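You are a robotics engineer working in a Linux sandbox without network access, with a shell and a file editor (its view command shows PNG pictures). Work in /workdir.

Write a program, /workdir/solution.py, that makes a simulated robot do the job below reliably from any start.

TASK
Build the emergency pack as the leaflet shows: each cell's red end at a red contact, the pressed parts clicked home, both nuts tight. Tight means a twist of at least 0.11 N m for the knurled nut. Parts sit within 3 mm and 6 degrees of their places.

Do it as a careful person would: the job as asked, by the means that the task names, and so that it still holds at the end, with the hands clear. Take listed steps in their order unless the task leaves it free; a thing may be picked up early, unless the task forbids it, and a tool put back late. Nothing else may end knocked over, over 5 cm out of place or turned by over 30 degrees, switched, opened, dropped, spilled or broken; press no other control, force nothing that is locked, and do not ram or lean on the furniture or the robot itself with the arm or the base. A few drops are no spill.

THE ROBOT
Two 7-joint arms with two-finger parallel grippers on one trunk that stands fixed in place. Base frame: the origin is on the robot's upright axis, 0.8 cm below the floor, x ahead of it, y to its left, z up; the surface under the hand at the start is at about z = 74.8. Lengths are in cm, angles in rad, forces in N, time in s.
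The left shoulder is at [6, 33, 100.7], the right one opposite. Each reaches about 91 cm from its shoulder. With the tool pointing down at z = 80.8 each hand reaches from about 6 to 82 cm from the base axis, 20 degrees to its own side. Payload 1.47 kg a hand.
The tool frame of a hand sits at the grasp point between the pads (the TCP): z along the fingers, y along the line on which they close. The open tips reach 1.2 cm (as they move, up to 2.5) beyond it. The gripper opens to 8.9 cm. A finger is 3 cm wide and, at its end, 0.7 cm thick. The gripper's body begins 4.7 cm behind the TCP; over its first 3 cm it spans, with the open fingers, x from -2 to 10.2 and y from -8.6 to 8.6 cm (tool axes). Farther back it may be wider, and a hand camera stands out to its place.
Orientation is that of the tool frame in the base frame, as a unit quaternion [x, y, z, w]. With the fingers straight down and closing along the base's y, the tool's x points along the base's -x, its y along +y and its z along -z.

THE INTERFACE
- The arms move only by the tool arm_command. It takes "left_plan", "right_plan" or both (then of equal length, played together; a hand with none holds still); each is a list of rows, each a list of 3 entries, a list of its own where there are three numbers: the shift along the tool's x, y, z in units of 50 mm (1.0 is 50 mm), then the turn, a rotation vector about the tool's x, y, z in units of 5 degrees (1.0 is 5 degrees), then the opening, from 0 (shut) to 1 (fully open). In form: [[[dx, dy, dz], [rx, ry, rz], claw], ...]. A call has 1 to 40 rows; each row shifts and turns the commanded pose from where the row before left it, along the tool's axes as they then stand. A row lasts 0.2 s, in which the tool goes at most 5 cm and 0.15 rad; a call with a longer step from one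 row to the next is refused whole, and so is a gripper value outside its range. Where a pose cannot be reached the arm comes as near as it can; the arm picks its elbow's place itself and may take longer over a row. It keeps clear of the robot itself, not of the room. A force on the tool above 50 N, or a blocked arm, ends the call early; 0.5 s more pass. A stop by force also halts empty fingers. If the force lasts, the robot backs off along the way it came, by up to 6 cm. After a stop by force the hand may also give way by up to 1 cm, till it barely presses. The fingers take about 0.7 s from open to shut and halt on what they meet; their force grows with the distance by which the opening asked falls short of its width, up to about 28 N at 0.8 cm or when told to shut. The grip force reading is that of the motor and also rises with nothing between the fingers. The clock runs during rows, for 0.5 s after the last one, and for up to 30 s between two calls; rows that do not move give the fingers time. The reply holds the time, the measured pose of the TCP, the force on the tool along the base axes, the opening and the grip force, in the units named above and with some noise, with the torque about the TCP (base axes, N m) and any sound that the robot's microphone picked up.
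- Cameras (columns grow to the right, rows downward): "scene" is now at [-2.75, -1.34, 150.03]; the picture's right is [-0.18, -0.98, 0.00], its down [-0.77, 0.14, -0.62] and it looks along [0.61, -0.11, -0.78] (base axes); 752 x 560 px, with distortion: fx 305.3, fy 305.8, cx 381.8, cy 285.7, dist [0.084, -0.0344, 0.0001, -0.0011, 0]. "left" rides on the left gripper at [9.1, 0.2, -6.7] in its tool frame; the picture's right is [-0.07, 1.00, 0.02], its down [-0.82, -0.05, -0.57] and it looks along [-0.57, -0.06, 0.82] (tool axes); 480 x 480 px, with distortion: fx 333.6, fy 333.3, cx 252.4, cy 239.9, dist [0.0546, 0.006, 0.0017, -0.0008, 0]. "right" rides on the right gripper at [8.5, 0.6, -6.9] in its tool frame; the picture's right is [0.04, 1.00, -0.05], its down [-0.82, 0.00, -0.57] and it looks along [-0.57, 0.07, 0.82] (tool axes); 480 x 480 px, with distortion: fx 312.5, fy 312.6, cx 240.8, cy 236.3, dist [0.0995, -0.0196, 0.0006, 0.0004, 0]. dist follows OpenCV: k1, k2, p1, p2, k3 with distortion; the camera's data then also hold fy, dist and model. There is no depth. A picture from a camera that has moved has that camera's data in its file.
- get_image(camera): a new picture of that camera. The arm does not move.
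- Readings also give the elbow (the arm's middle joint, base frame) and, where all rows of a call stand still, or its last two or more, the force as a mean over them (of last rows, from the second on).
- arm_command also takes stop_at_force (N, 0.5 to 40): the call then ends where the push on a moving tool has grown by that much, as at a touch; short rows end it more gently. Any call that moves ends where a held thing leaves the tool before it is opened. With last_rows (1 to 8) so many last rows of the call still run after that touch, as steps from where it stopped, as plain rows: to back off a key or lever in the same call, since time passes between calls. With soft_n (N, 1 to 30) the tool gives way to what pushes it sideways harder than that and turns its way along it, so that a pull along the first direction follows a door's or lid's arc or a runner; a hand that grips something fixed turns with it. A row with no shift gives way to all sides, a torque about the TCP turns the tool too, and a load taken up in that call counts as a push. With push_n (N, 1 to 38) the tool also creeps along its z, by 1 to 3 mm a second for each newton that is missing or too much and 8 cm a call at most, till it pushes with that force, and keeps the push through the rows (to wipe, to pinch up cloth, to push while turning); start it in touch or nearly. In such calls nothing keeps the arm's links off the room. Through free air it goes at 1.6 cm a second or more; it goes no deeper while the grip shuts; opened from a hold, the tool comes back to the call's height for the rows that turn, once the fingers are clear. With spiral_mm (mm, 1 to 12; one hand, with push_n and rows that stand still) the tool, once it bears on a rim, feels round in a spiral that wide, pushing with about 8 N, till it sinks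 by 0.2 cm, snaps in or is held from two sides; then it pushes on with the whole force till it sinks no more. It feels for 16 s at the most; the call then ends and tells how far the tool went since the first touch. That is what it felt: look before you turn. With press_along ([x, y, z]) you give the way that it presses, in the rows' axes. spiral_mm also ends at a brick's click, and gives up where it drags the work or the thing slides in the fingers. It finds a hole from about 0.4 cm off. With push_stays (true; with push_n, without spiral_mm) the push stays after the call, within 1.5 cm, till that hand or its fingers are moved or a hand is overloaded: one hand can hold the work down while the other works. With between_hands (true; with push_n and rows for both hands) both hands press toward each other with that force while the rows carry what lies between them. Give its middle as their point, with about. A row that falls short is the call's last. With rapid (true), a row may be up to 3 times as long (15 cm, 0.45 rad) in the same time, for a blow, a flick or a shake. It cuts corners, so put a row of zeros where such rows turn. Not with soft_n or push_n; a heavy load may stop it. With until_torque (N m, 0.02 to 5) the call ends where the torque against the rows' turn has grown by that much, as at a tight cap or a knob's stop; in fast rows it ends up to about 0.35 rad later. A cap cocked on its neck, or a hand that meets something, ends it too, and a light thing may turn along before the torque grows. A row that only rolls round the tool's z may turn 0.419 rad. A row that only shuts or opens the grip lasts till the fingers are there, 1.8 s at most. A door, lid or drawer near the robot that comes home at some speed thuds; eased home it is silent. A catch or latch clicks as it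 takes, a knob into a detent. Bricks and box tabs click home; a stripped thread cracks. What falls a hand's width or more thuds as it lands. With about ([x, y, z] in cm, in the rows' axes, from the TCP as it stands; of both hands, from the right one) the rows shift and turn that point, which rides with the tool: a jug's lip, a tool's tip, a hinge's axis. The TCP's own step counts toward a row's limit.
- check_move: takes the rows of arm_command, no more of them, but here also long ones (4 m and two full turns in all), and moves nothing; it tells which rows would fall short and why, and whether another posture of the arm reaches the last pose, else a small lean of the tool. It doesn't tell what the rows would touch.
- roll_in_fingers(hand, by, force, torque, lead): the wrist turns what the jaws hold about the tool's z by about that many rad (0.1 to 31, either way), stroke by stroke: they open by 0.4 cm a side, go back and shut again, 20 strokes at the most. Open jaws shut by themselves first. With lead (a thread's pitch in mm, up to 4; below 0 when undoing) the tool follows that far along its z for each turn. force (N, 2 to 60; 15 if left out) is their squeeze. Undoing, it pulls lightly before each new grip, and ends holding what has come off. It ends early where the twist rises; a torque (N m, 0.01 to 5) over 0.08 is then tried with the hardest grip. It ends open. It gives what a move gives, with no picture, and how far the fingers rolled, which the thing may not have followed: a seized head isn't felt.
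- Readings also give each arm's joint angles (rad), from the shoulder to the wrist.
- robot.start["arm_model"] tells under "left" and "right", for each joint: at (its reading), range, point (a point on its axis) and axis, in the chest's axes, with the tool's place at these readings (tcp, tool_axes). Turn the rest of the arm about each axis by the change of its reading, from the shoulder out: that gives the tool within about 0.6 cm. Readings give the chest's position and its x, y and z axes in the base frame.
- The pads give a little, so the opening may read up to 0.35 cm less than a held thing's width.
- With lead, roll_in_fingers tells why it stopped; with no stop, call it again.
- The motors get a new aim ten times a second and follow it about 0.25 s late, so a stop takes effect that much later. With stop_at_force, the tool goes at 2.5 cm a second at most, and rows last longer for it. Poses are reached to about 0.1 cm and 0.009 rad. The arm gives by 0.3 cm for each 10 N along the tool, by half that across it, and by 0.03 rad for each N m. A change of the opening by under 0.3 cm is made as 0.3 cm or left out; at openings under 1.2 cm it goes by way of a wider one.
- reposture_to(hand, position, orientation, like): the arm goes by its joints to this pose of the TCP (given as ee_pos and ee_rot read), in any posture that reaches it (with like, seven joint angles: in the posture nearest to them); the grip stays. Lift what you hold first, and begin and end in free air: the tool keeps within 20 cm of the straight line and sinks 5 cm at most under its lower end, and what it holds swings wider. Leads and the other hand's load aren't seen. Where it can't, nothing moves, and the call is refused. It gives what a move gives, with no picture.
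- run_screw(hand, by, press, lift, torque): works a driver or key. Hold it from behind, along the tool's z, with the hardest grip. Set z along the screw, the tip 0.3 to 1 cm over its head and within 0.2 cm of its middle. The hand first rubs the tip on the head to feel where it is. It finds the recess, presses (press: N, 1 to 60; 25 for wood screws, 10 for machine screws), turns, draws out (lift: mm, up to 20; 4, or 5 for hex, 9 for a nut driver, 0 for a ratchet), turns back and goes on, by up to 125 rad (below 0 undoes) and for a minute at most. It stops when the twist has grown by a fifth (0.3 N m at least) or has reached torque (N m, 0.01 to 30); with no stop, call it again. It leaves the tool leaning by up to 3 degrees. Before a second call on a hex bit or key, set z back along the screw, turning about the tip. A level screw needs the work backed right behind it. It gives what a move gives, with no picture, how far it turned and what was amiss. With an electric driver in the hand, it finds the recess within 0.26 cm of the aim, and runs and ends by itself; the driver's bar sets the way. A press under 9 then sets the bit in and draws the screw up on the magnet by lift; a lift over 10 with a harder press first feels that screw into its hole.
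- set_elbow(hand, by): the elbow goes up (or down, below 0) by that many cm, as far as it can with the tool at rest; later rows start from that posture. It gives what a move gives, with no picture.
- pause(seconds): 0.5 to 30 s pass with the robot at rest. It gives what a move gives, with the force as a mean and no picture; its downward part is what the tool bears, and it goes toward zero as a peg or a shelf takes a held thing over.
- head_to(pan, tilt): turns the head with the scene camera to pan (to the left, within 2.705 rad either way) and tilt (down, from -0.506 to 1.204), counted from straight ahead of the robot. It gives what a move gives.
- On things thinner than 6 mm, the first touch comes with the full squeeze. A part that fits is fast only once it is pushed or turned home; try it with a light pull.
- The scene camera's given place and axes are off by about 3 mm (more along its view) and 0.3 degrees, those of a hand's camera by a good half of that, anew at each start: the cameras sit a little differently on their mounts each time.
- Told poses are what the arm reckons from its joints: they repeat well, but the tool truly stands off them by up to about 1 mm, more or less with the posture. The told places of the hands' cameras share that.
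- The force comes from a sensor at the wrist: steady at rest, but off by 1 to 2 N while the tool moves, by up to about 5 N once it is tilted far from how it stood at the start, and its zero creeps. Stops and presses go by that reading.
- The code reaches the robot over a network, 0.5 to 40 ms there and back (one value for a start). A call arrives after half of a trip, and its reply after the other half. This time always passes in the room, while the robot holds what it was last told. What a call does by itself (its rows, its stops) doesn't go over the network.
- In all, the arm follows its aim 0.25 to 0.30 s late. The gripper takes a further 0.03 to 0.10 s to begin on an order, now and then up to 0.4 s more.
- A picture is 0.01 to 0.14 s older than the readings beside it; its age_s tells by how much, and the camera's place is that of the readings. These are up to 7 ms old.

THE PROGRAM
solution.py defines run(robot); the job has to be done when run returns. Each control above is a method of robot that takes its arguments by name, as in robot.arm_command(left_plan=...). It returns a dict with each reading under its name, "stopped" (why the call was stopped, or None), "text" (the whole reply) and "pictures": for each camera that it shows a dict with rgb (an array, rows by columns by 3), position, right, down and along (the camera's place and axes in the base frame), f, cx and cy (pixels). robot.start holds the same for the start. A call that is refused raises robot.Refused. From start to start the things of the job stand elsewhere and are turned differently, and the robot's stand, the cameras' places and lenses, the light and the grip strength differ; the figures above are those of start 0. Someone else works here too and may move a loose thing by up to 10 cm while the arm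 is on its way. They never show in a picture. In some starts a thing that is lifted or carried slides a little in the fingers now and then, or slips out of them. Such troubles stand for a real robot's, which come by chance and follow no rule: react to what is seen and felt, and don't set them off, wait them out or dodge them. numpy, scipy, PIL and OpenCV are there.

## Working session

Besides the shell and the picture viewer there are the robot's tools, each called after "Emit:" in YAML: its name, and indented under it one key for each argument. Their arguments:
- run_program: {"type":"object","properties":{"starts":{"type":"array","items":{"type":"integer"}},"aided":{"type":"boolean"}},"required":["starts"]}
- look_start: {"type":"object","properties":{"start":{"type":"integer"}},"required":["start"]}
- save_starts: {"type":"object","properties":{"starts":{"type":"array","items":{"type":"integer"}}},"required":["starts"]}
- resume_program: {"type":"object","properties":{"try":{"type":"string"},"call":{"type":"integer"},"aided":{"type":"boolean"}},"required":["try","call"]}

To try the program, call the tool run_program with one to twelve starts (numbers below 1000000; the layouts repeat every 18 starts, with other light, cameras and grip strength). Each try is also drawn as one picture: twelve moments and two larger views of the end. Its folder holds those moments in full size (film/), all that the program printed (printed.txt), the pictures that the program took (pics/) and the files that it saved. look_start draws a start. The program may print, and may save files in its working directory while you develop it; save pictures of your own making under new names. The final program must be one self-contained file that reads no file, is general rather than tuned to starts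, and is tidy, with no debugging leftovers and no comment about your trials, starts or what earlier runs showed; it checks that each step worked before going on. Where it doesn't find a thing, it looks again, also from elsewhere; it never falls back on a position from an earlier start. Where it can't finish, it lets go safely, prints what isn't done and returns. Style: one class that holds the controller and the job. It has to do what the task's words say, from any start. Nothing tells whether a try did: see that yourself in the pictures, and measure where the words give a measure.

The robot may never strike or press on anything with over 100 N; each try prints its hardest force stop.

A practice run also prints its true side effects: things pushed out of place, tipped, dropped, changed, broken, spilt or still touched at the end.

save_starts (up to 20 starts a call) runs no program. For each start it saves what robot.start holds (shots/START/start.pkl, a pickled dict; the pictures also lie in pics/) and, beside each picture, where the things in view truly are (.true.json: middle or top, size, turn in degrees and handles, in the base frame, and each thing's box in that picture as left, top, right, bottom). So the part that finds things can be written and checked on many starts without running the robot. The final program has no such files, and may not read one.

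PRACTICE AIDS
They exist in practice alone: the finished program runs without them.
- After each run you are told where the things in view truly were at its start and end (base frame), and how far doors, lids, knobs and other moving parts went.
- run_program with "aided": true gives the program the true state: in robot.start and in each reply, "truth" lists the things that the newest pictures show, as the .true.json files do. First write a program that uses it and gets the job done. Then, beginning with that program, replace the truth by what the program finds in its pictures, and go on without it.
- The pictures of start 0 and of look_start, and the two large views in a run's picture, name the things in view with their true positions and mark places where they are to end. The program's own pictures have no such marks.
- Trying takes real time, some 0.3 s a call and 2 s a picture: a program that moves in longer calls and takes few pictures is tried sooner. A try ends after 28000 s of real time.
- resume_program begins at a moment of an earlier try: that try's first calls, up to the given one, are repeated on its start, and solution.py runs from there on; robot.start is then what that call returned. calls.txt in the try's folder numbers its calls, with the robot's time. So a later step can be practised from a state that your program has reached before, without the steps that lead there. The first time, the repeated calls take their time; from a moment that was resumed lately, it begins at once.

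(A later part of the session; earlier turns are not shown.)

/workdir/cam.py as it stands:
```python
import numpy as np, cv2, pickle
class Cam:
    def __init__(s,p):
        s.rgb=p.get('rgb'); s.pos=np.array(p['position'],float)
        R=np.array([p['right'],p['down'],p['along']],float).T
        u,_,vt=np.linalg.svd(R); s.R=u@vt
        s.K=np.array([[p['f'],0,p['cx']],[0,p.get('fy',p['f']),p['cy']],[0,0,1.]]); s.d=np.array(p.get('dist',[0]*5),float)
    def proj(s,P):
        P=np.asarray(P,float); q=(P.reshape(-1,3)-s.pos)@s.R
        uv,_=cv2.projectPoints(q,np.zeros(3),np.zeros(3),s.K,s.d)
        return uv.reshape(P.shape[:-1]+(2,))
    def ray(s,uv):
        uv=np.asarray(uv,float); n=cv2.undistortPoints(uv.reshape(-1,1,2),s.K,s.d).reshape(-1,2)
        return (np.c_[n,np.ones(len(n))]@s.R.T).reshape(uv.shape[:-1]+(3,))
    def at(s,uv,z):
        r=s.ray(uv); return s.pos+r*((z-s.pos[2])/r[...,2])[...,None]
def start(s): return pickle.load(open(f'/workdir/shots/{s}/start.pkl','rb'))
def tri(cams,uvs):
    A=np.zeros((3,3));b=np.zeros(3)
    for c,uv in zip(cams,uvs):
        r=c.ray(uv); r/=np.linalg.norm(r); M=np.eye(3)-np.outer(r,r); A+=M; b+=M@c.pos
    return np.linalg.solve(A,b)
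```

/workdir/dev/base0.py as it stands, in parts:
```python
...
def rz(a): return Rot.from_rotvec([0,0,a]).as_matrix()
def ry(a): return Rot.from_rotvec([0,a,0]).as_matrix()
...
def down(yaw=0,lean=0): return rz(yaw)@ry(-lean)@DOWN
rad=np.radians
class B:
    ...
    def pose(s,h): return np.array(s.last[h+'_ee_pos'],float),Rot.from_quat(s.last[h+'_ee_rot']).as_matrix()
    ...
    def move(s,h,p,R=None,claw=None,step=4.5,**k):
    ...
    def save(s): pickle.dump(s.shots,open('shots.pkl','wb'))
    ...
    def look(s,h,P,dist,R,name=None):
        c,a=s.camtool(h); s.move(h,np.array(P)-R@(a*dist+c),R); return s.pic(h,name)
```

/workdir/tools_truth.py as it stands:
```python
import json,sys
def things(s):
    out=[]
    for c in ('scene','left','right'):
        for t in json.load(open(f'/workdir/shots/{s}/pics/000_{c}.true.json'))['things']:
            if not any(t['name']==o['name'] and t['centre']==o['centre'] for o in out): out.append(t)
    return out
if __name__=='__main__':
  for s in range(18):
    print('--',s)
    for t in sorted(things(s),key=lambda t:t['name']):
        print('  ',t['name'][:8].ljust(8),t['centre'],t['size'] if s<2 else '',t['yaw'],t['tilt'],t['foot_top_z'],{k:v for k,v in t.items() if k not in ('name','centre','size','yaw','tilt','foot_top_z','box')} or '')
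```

View /workdir/runs/003_start1/film.png

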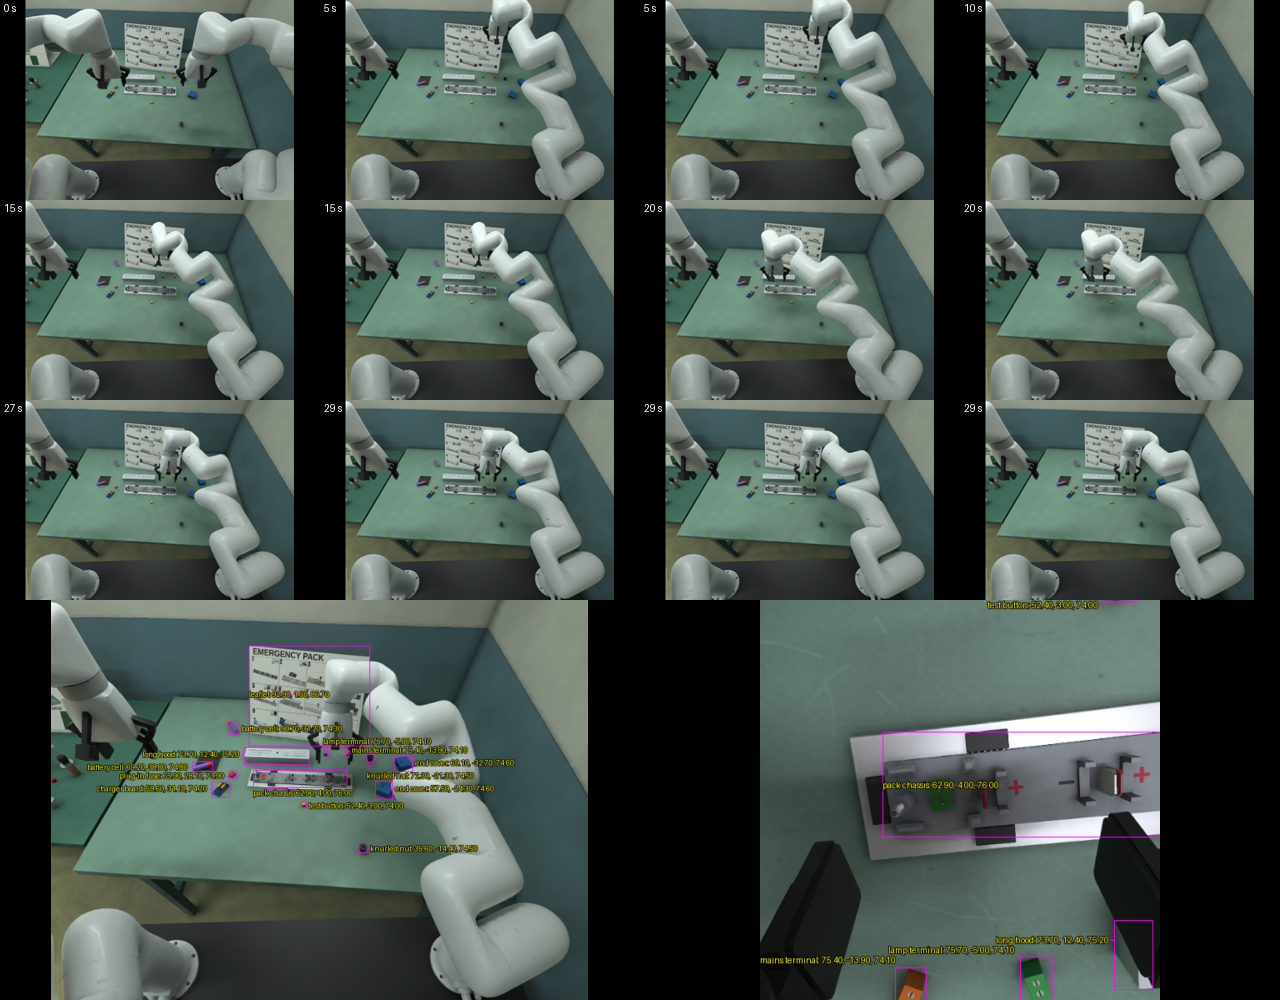

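```bash
cd /workdir; cat > mont.py <<'E'
import sys,pickle,cv2,numpy as np
def mont(ims,cols,path,scale=1):
    h=max(i.shape[0] for i in ims); w=max(i.shape[1] for i in ims)
    ims=[cv2.copyMakeBorder(i,0,h-i.shape[0],0,w-i.shape[1],0) for i in ims]
    while len(ims)%cols: ims.append(np.zeros_like(ims[0]))
    m=np.vstack([np.hstack(ims[i:i+cols]) for i in range(0,len(ims),cols)])
    if scale!=1: m=cv2.resize(m,None,fx=scale,fy=scale,interpolation=cv2.INTER_CUBIC if scale>1 else cv2.INTER_AREA)
    cv2.imwrite(path,m)
if __name__=='__main__':
    import glob
    S=pickle.load(open(glob.glob(f'/workdir/runs/{sys.argv[1]}*/shots.pkl')[0],'rb'))
    idx=eval(sys.argv[2]); cols=int(sys.argv[3]); sc=float(sys.argv[4])
    ims=[]
    for i in idx:
        im=S[i]['pic']['rgb'][:,:,::-1]
        if S[i]['cam']!='scene': im=im[::-1,::-1]
        im=im.copy(); cv2.putText(im,f"{i} {S[i]['name']}",(5,470),0,0.5,(0,255,255),1); ims.append(im)
    mont(ims,cols,'/workdir/v/'+(sys.argv[5] if len(sys.argv)>5 else 'a')+'.png',sc)
E
python3 mont.py 003 "[0,4,9,8]" 2 1.5; python3 mont.py 003 "[12,13,14,15]" 2 1.6 b
```

```text
(no output)
```

View /workdir/v/a.png

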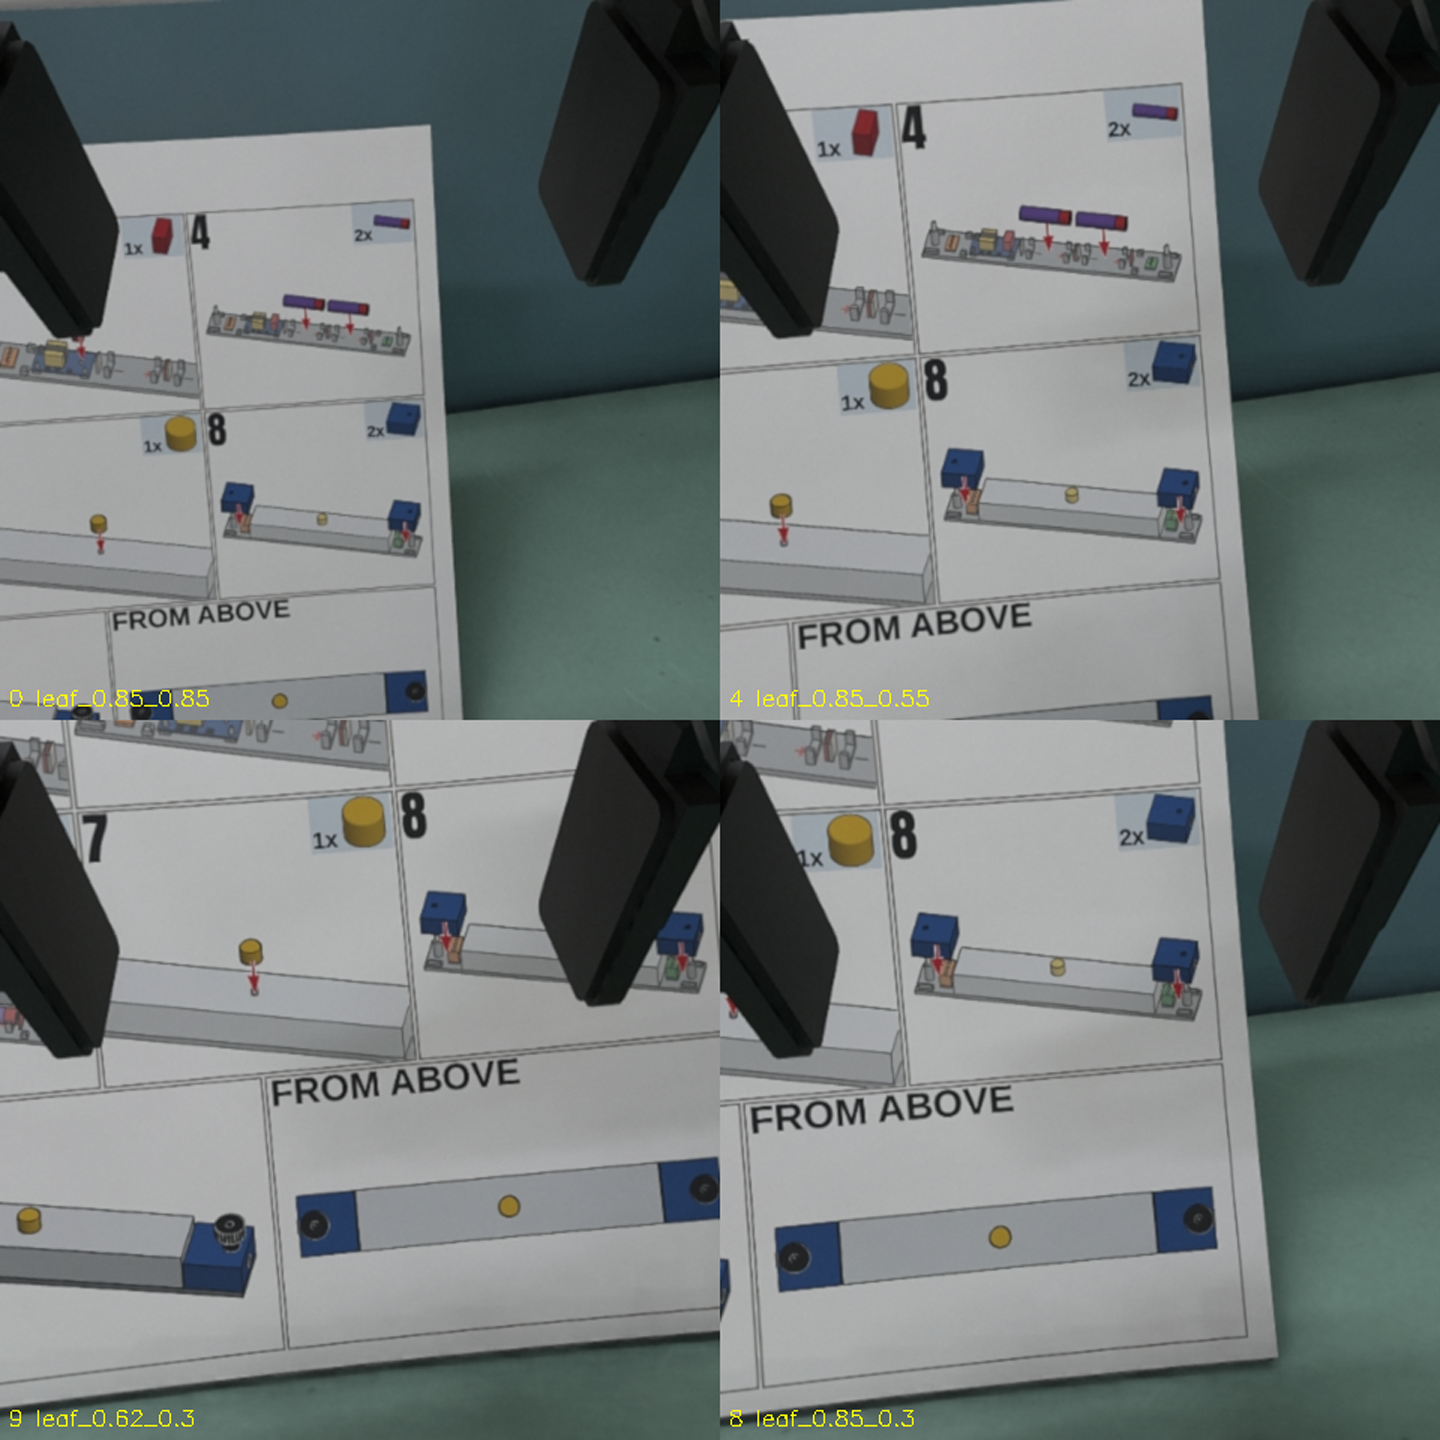

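View /workdir/v/b.png

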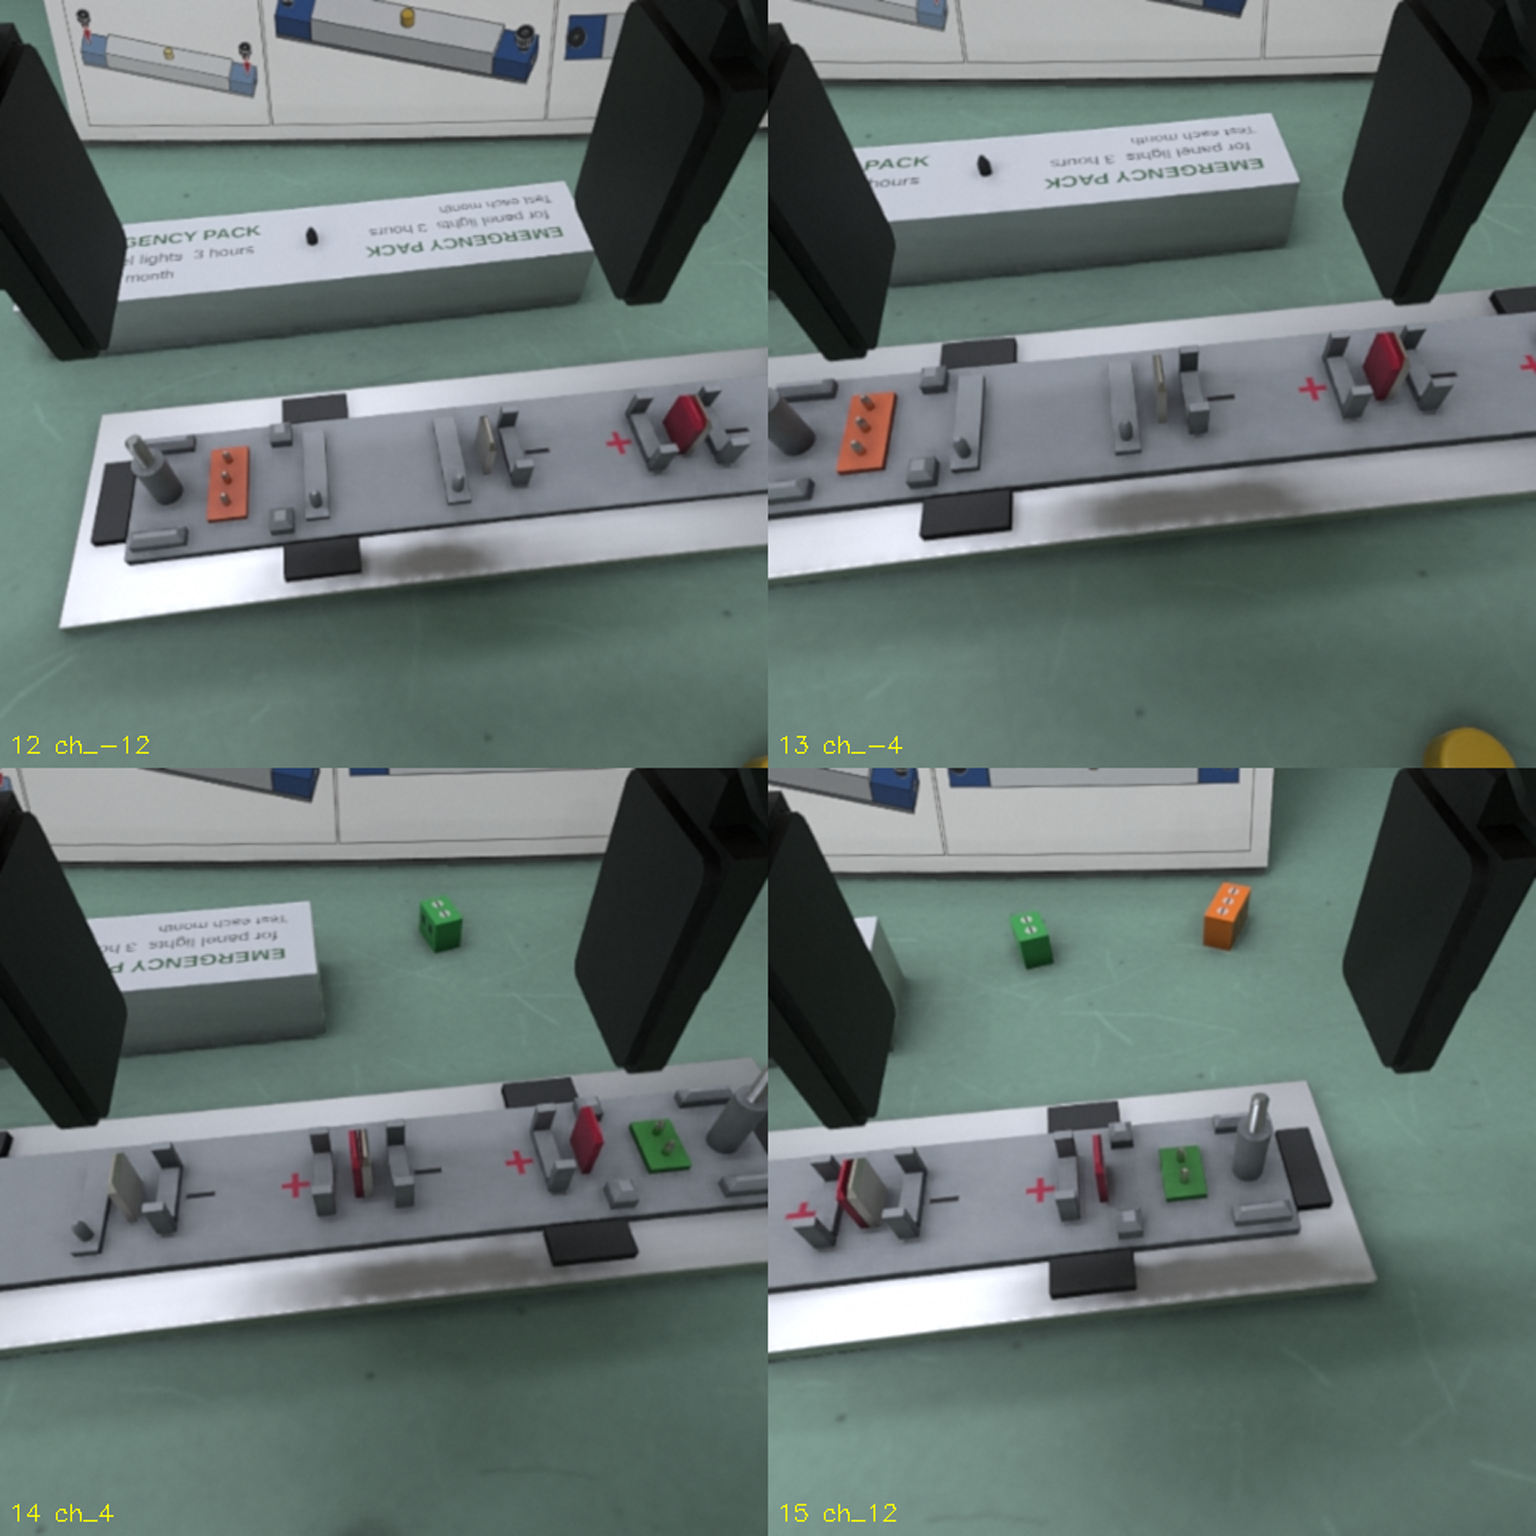

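Emit:
save_starts:
  starts: [18,19,20,21,22,23,24,25,26,27,28,29,30,31,32,33,34,35]

```text
shots/18: start.pkl, pics/000_scene.true.json, pics/000_right.true.json, pics/000_left.true.json
shots/19: start.pkl, pics/000_scene.true.json, pics/000_right.true.json, pics/000_left.true.json
shots/20: start.pkl, pics/000_scene.true.json, pics/000_right.true.json, pics/000_left.true.json
shots/21: start.pkl, pics/000_scene.true.json, pics/000_right.true.json, pics/000_left.true.json
shots/22: start.pkl, pics/000_scene.true.json, pics/000_right.true.json, pics/000_left.true.json
shots/23: start.pkl, pics/000_scene.true.json, pics/000_right.true.json, pics/000_left.true.json
shots/24: start.pkl, pics/000_scene.true.json, pics/000_right.true.json, pics/000_left.true.json
shots/25: start.pkl, pics/000_scene.true.json, pics/000_right.true.json, pics/000_left.true.json
shots/26: start.pkl, pics/000_scene.true.json, pics/000_right.true.json, pics/000_left.true.json
shots/27: start.pkl, pics/000_scene.true.json, pics/000_right.true.json, pics/000_left.true.json
shots/28: start.pkl, pics/000_scene.true.json, pics/000_right.true.json, pics/000_left.true.json
shots/29: start.pkl, pics/000_scene.true.json, pics/000_right.true.json, pics/000_left.true.json
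shots/30: start.pkl, pics/000_scene.true.json, pics/000_right.true.json, pics/000_left.true.json
shots/31: start.pkl, pics/000_scene.true.json, pics/000_right.true.json, pics/000_left.true.json
shots/32: start.pkl, pics/000_scene.true.json, pics/000_right.true.json, pics/000_left.true.json
shots/33: start.pkl, pics/000_scene.true.json, pics/000_right.true.json, pics/000_left.true.json
shots/34: start.pkl, pics/000_scene.true.json, pics/000_right.true.json, pics/000_left.true.json
shots/35: start.pkl, pics/000_scene.true.json, pics/000_right.true.json, pics/000_left.true.json
```

```bash
cd /workdir; python3 -c "
from tools_truth import *
import numpy as np
for s in (0,1,11):
    print('--',s)
    a=sorted(things(s),key=lambda t:t['name']); b=sorted(things(s+18),key=lambda t:t['name'])
    for l in (a,b): print(' | '.join(f\"{t['name'][:4]} {t['centre'][0]} {t['centre'][1]} {t['yaw']:.0f}\" for t in l))
print('far ones')
for s in range(36):
    o=[]
    for t in things(s):
        c=np.array(t['centre'][:2]); d=min(np.linalg.norm(c-[6,33]),np.linalg.norm(c-[6,-33]))
        if d>73 and abs(c[1])<70: o.append(f\"{t['name'][:4]} {d:.0f}\")
    print(s,', '.join(o))
"
cat > dev/e2.py <<'E'
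def run(robot):
    b=B(robot)
    A=np.array([86.8,23.0,73.4]);Bc=np.array([79.6,-18.3,73.4]); up=np.array([15.3,-2,25.7])
    b.move('right',[45,-35,105])
    R=down(rad(-14),rad(55))
    for v,u in ((0.75,0.15),(0.75,0.38),(0.75,0.62),(0.48,0.38),(0.48,0.15)):
        b.look('left',A+(Bc-A)*u+up*v,19,R,f'leaf_{u}_{v}')
    b.look('left',A+(Bc-A)*0.2+up*0.22,19,down(rad(-14),rad(25)),f'leaf')
    b.move('left',[60,30,95],down())
    for n,P in (('board',[59.6,31.1,74]),('fuse',[65.9,28.1,74]),('cell',[69.2,38.8,74.5])):
        for y in (-70,0,70):
            b.look('left',P,15.5,down(rad(y)),f'{n}{y}')
    b.move('left',[45,40,100],down())
    for n,P in (('cover',[57.5,-24.3,75]),('nut',[35.6,-14.4,74.5]),('button',[52.4,3,74]),('mains',[75.4,-13.9,74]),('lamp',[75.7,-5,74])):
        b.move('right',b.pose('right')[0]*[1,1,0]+[0,0,86])
        b.move('right',[P[0]-3,P[1],86],down())
        for y in (-40,0,60):
            b.look('right',P,16,down(rad(y)) if P[0]<70 else rz(rad(20))@ry(rad(-25))@rz(rad(-20))@down(rad(y)),f'{n}{y}')
    b.save()
E
cat dev/base0.py dev/e2.py > solution.py
```

```text
-- 0
batt 64.0 28.4 6 | batt 75.6 28.3 1 | char 48.9 -27.2 -105 | end  36.6 -40.0 171 | end  49.8 28.3 -6 | knur 75.0 -37.0 -26 | knur 49.1 -13.7 131 | lamp 49.6 -6.0 -167 | long 70.7 3.3 83 | main 51.6 17.6 -76 | pack 58.8 -6.9 -91 | plug 64.1 -24.9 14 | test 57.7 -44.7 -125
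batt 64.0 28.4 6 | batt 75.6 28.3 1 | char 48.9 -27.2 -105 | end  36.6 -40.0 171 | end  49.8 28.3 -6 | knur 75.0 -37.0 -26 | knur 49.1 -13.7 131 | lamp 49.6 -6.0 -167 | long 70.7 3.3 83 | main 51.6 17.6 -76 | pack 58.8 -6.9 -91 | plug 64.1 -24.9 14 | test 57.7 -44.7 -125
-- 1
batt 69.2 38.8 -67 | batt 90.7 31.2 33 | char 59.6 31.1 153 | end  57.5 -24.3 59 | end  69.1 -32.7 102 | knur 35.6 -14.4 -132 | knur 72.3 -21.3 -176 | lamp 75.7 -5.0 99 | long 73.7 12.4 -94 | main 75.4 -13.9 -123 | pack 62.9 4.0 -95 | plug 65.9 28.1 -124 | test 52.4 3.0 132
batt 69.2 38.8 -67 | batt 90.7 31.2 33 | char 59.6 31.1 153 | end  57.5 -24.3 59 | end  69.1 -32.7 102 | knur 35.6 -14.4 -132 | knur 72.3 -21.3 -176 | lamp 75.7 -5.0 99 | long 73.7 12.4 -94 | main 75.4 -13.9 -123 | pack 62.9 4.0 -95 | plug 65.9 28.1 -124 | test 52.4 3.0 132
-- 11
batt 51.2 46.6 4 | batt 67.5 33.8 176 | char 70.7 28.0 -47 | dust 56.0 81.6 -85 | end  60.8 -21.3 -114 | end  62.1 -36.4 -123 | knur 76.9 -28.6 122 | knur 73.7 -12.2 -20 | lamp 60.9 27.1 -49 | long 72.3 9.5 -83 | main 91.8 -18.8 164 | plug 71.0 -18.5 -129 | poli 37.0 86.4 -85 | spra 59.9 88.5 -85 | test 49.2 31.1 18
batt 51.2 46.6 4 | batt 67.5 33.8 176 | char 70.7 28.0 -47 | end  60.8 -21.3 -114 | end  62.1 -36.4 -123 | knur 76.9 -28.6 122 | knur 73.7 -12.2 -20 | lamp 60.9 27.1 -49 | long 72.3 9.5 -83 | main 91.8 -18.8 164 | pack 65.7 4.2 -85 | plug 71.0 -18.5 -129 | test 49.2 31.1 18
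far ones
0 
1 batt 85, lamp 75
2 main 82
3 char 77, batt 83, knur 78
4 long 76
5 lamp 76, test 76
6 end  75, main 79
7 
8 batt 79, test 74
9 plug 75, lamp 74
10 knur 78
11 main 87
12 plug 83, batt 75
13 
14 lamp 77
15 main 75
16 lamp 77, knur 76
17 knur 76, knur 74
18 
19 batt 85, lamp 75
20 main 82
21 char 77, batt 83, knur 78
22 long 76
23 lamp 78, test 76, knur 76
24 end  75, main 79
25 
26 batt 79, test 74
27 plug 75, lamp 74
28 batt 76, knur 78
29 main 87
30 plug 83, batt 75
31 
32 lamp 77
33 main 75
34 lamp 77, knur 76
35 knur 76, knur 74
```

Emit:
run_program:
  starts: [1]
  aided: true

```text
start 1: the program ran to its end; ended at 85 s after 73 calls; force stops 0; side effects: none; picture: runs/005_start1/film.png
truly, at the start (base frame, cm): end cover middle [57.5, -24.3, 74.6], turned 59.0 degrees; end cover middle [69.1, -32.7, 74.6], turned 102.0 degrees; charger board middle [59.6, 31.1, 74.2], turned 153.0 degrees; plug-in fuse middle [65.9, 28.1, 73.9], turned -124.0 degrees; battery cell middle [69.2, 38.8, 74.8], turned -67.0 degrees; battery cell middle [90.7, 31.2, 74.3], turned 33.0 degrees; mains terminal middle [75.4, -13.9, 74.1], turned -123.0 degrees; lamp terminal middle [75.7, -5.0, 74.1], turned 99.0 degrees; long hood middle [73.7, 12.4, 75.2], turned -94.0 degrees; test button middle [52.4, 3.0, 74.0], turned 132.0 degrees; knurled nut middle [35.6, -14.4, 74.5], turned -132.0 degrees; knurled nut middle [72.3, -21.3, 74.5], turned -176.0 degrees; pack chassis middle [62.9, 4.0, 76.0], turned -95.0 degrees
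truly, at the end (base frame, cm): end cover middle [57.5, -24.3, 74.6], turned 59.0 degrees; end cover middle [69.1, -32.7, 74.6], turned 102.0 degrees; charger board middle [59.6, 31.1, 74.2], turned 153.0 degrees; plug-in fuse middle [65.9, 28.1, 73.9], turned -124.0 degrees; battery cell middle [69.2, 38.8, 74.8], turned -67.0 degrees; battery cell middle [90.7, 31.2, 74.3], turned 33.0 degrees; mains terminal middle [75.4, -13.9, 74.1], turned -123.0 degrees; lamp terminal middle [75.7, -5.0, 74.1], turned 99.0 degrees; long hood middle [73.7, 12.4, 75.2], turned -94.0 degrees; test button middle [52.4, 3.0, 74.0], turned 132.0 degrees; knurled nut middle [35.6, -14.4, 74.5], turned -132.0 degrees; knurled nut middle [72.3, -21.3, 74.5], turned -176.0 degrees; pack chassis middle [62.9, 4.0, 76.0], turned -95.0 degrees; leaflet middle [92.9, 1.6, 86.7], turned -101.0 degrees
  81.25] err [ 0.01 -0.09  0.04] [-0.19 -0.18  0.01] t 44.7
move right [ 56.93 -23.81  81.25] err [-0.04 -0.   -0.04] [ 0.23  0.11 -0.11] t 46.4
STOP stopped in row 6 (right hand): the arm was blocked (forearm on something outside); the commanded pose is now the measured one
move right [ 56.79 -24.55  81.25] err [-0.06  1.98  0.02] [ -0.36  -0.07 -27.12] t 48.9
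STOP stopped in row 2 (right hand): the arm was blocked (forearm on something outside); the commanded pose is now the measured one
move right [ 56.73 -22.57  86.  ] err [ 0.06  0.06 -2.77] [ 0.13 -0.44  0.11] t 49.9
STOP stopped in row 6 (right hand): the arm was blocked (forearm on something outside); the commanded pose is now the measured one
move right [ 32.6 -14.4  86. ] err [ 6.03 -2.02 -0.88] [-0.57 -0.46  8.72] t 51.6
move right [ 35.48 -13.65  80.75] err [0.02 0.01 0.09] [ 0.25  0.03 -0.24] t 53.6
move right [ 35.03 -13.91  80.75] err [ 0.01 -0.    0.05] [-0.11  0.11  0.23] t 55.4
STOP stopped in row 8 (right hand): the arm was blocked; the commanded pose is now the measured one
move right [ 34.89 -14.65  80.75] err [0.13 0.13 0.03] [ -0.62  -0.76 -10.31] t 58.6
STOP stopped in row 2 (right hand): the arm was blocked (forearm on something outside); the commanded pose is now the measured one
move right [ 35.02 -14.52  86.  ] err [ 0.04 -0.01 -4.45] [-0.63 -0.29  0.36] t 59.5
move right [49.4  3.  86. ] err [ 0.06 -0.18 -0.04] [ 0.    0.46 -0.34] t 61.5
move right [52.28  3.75 80.25] err [-0.02  0.08  0.1 ] [ 0.02 -0.62  0.23] t 63.1
move right [51.83  3.49 80.25] err [ 0.03 -0.03 -0.09] [0.23 0.23 0.11] t 64.7
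move right [51.69  2.75 80.25] err [-0.02 -0.02  0.02] [ 0.2   0.11 -0.1 ] t 66.9
move right [51.67  2.73 86.  ] err [-0.03  0.03  0.03] [-0.1  -0.06 -0.16] t 67.9
move right [ 72.4 -13.9  86. ] err [0.01 0.12 0.  ] [-0.11 -0.11  0.23] t 70.4
move right [ 72.78 -14.06  79.73] err [ 0.03 -0.07  0.03] [-0.18  0.09 -0.28] t 72.2
move right [ 72.37 -14.3   79.51] err [-0.01  0.11  0.01] [ 0.36  0.04 -0.04] t 73.9
move right [ 72.27 -15.03  79.35] err [-0.03 -0.09  0.01] [ 2.5   0.86 -6.23] t 76.1
move right [ 72.24 -15.12  86.  ] err [ 0.01  0.   -5.41] [0. 0. 0.] t 76.9
move right [72.7 -5.  86. ] err [-0.09 -0.39 -0.11] [ 0.11 -1.26  2.52] t 79.1
move right [73.08 -5.16 79.73] err [-0.01 -0.03 -0.05] [ 0.07  0.22 -0.07] t 81.2
move right [72.67 -5.4  79.51] err [-0.02  0.02  0.09] [-0.34 -0.19 -0.08] t 83.0
move right [72.57 -6.13 79.35] err [ 0.09 -0.02  0.01] [ 1.16 -0.06 -1.48] t 85.2
```

```bash
cd /workdir; head -20 runs/005_start1/printed.txt; python3 mont.py 005 "range(6)" 3 1.15; python3 -c "
import pickle
for i,s in enumerate(pickle.load(open('runs/005_start1/shots.pkl','rb'))): print(i,s['name'],s['read'][s['cam']+'_joint angles'],s['read'][s['cam']+'_elbow'])"; ls runs/005_start1/film
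```

```text
STOP stopped in row 3 (right hand): the arm was blocked (forearm on something outside); the commanded pose is now the measured one
move right [ 45 -35 105] err [-1.54 13.57 -2.46] [-0.11  0.    0.11] t 1.1
move left [89.62 17.76 96.79] err [ 0.01 -0.05  0.07] [-0.22  0.09  0.03] t 4.8
move left [87.97  8.26 96.79] err [-0.05  0.07 -0.11] [ 0.13  0.05 -0.17] t 6.8
move left [86.24 -1.65 96.79] err [ 0.   -0.11  0.02] [ 0.05 -0.2   0.18] t 8.2
move left [83.84  8.8  89.85] err [-0.02  0.03  0.04] [ 0.12 -0.11 -0.18] t 9.4
move left [85.49 18.3  89.85] err [ 0.05 -0.08  0.02] [-0.12  0.08  0.08] t 10.6
move left [84.18 16.   86.59] err [-0.03  0.15  0.01] [0.04 0.2  0.11] t 12.8
move left [60 30 95] err [ 0.05 -0.04 -0.17] [ 0.11 -0.34 -0.23] t 15.6
move left [60.25 30.55 79.94] err [-0.21 -0.3   6.15] [-0.16 -0.03 28.89] t 18.2
move left [60.33 31.52 79.94] err [-0.    0.04  0.01] [-0.11  0.11 -0.11] t 20.1
move left [59.45 31.94 79.94] err [-0.04 -0.01  0.05] [ 0.16 -0.03  0.05] t 22.6
move left [66.55 27.55 79.94] err [-1.56  1.02  0.04] [-0.13 -0.19 31.46] t 27.1
move left [66.63 28.52 79.94] err [ 0.09  0.03 -0.02] [-0.11  0.23  0.23] t 28.6
move left [65.75 28.94 79.94] err [-0.    0.   -0.04] [ 0.32 -0.06 -0.2 ] t 31.0
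move left [69.85 38.25 80.44] err [-1.25 -2.71 -0.11] [ 0.19 -0.13 41.76] t 34.2
move left [69.93 39.22 80.44] err [-0.06 -0.01 -0.05] [-0.11  0.    0.23] t 35.6
move left [69.05 39.64 80.44] err [-0.    0.    0.12] [ 0.07 -0.09  0.05] t 38.0
move left [ 45  40 100] err [ 0.01  0.09 -0.05] [ 0.11 -0.11 -0.11] t 40.4
move right [ 43.49 -21.43  86.  ] err [ 0.03 -0.09  0.02] [0.   0.11 0.  ] t 41.9
00_0s.png
01_7s.png
02_18s.png
03_27s.png
04_34s.png
05_40s.png
06_52s.png
07_59s.png
08_65s.png
09_70s.png
10_81s.png
11_85s.pngTraceback (most recent call last):
  File "<string>", line 3, in <module>
    for i,s in enumerate(pickle.load(open('runs/005_start1/shots.pkl','rb'))): print(i,s['name'],s['read'][s['cam']+'_joint angles'],s['read'][s['cam']+'_elbow'])
                                                                                                 ~~~~~~~~~^^^^^^^^^^^^^^^^^^^^^^^^^^
KeyError: 'left_joint angles'
```

View /workdir/runs/005_start1/film.png

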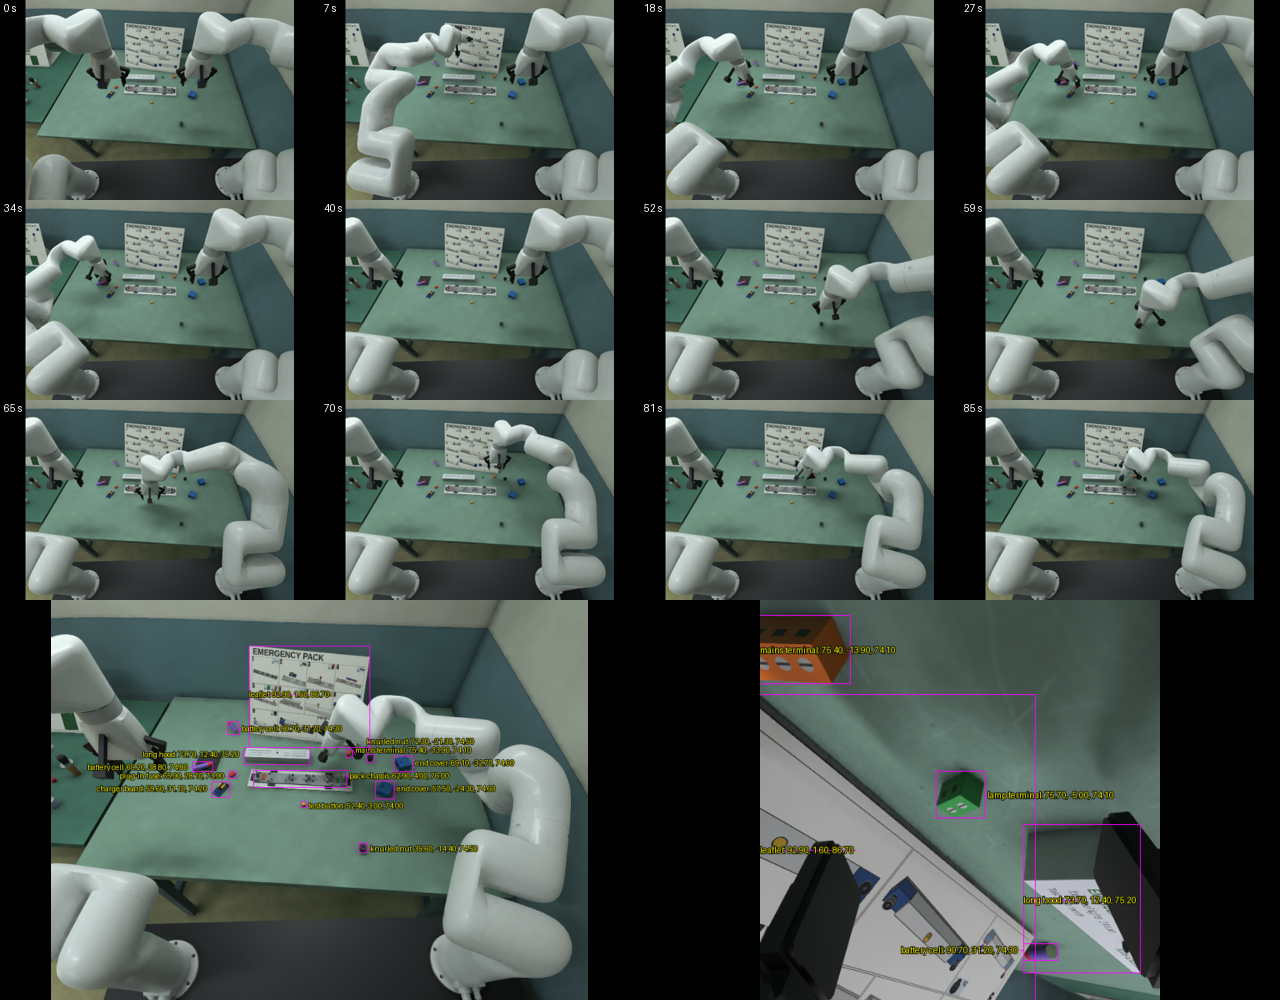

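View /workdir/v/a.png

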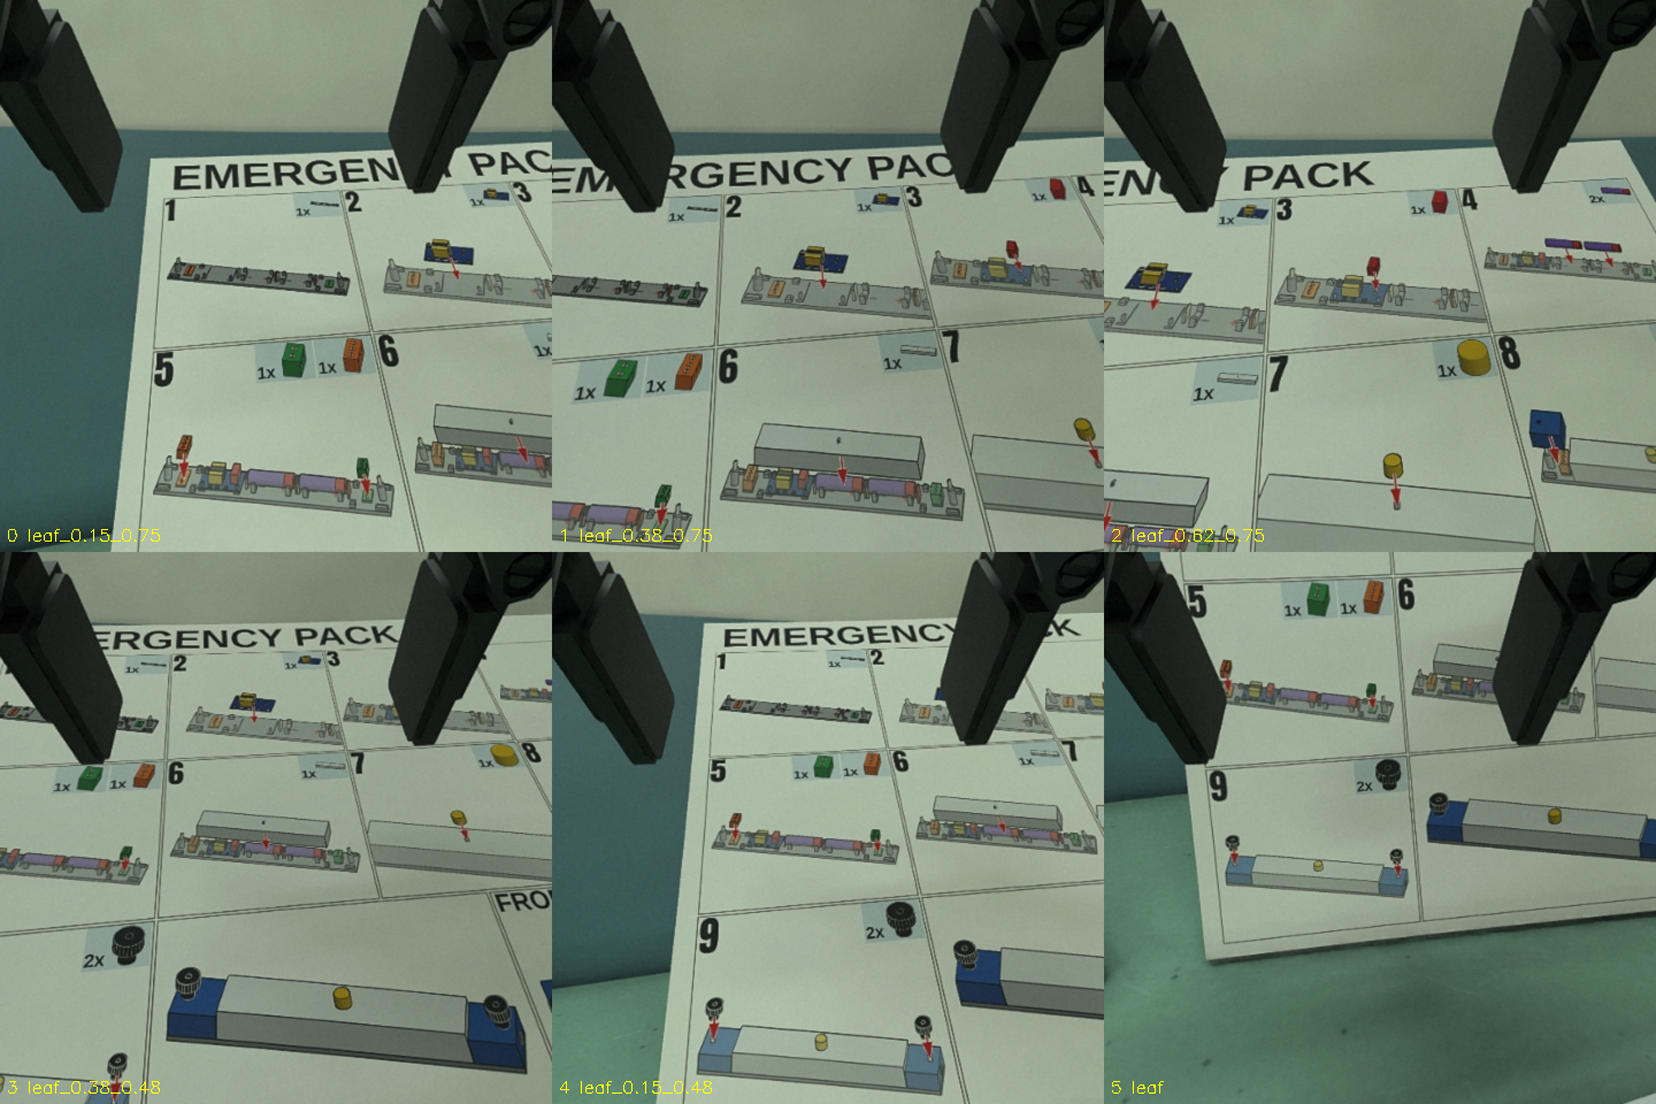

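```bash
cd /workdir; cat > /tmp/c.py <<'E'
import sys; sys.path.insert(0,'/workdir')
from cam import *; from mont import mont
S=pickle.load(open('runs/005_start1/shots.pkl','rb'))
P=dict(board=[59.6,31.1,74],fuse=[65.9,28.1,74],cell=[69.2,38.8,74.5],cover=[57.5,-24.3,75],nut=[35.6,-14.4,74.5],button=[52.4,3,74],mains=[75.4,-13.9,74],lamp=[75.7,-5,74])
W=dict(board=100,fuse=50,cell=170,cover=110,nut=55,button=45,mains=55,lamp=50)
ims=[]
for s in S[6:]:
    n=s['name'].rstrip('-0123456789'); c=Cam(s['pic']); u=c.proj(P[n]); w=W[n]
    im=cv2.getRectSubPix(c.rgb,(2*w,2*w),tuple(u))[::-1,::-1,::-1]
    im=cv2.resize(im,(400,400),interpolation=cv2.INTER_CUBIC); im=(255*(im/255)**0.7).astype(np.uint8); cv2.putText(im,s['name'],(5,390),0,0.5,(0,255,255),1); ims.append(im)
mont(ims[:12],3,'v/a.png'); mont(ims[12:],4,'v/b.png',0.8)
print(S[0]['read'].keys())
E
python3 /tmp/c.py
```

```text
dict_keys(['stopped', 'text', 'taken', 'truth'])
```

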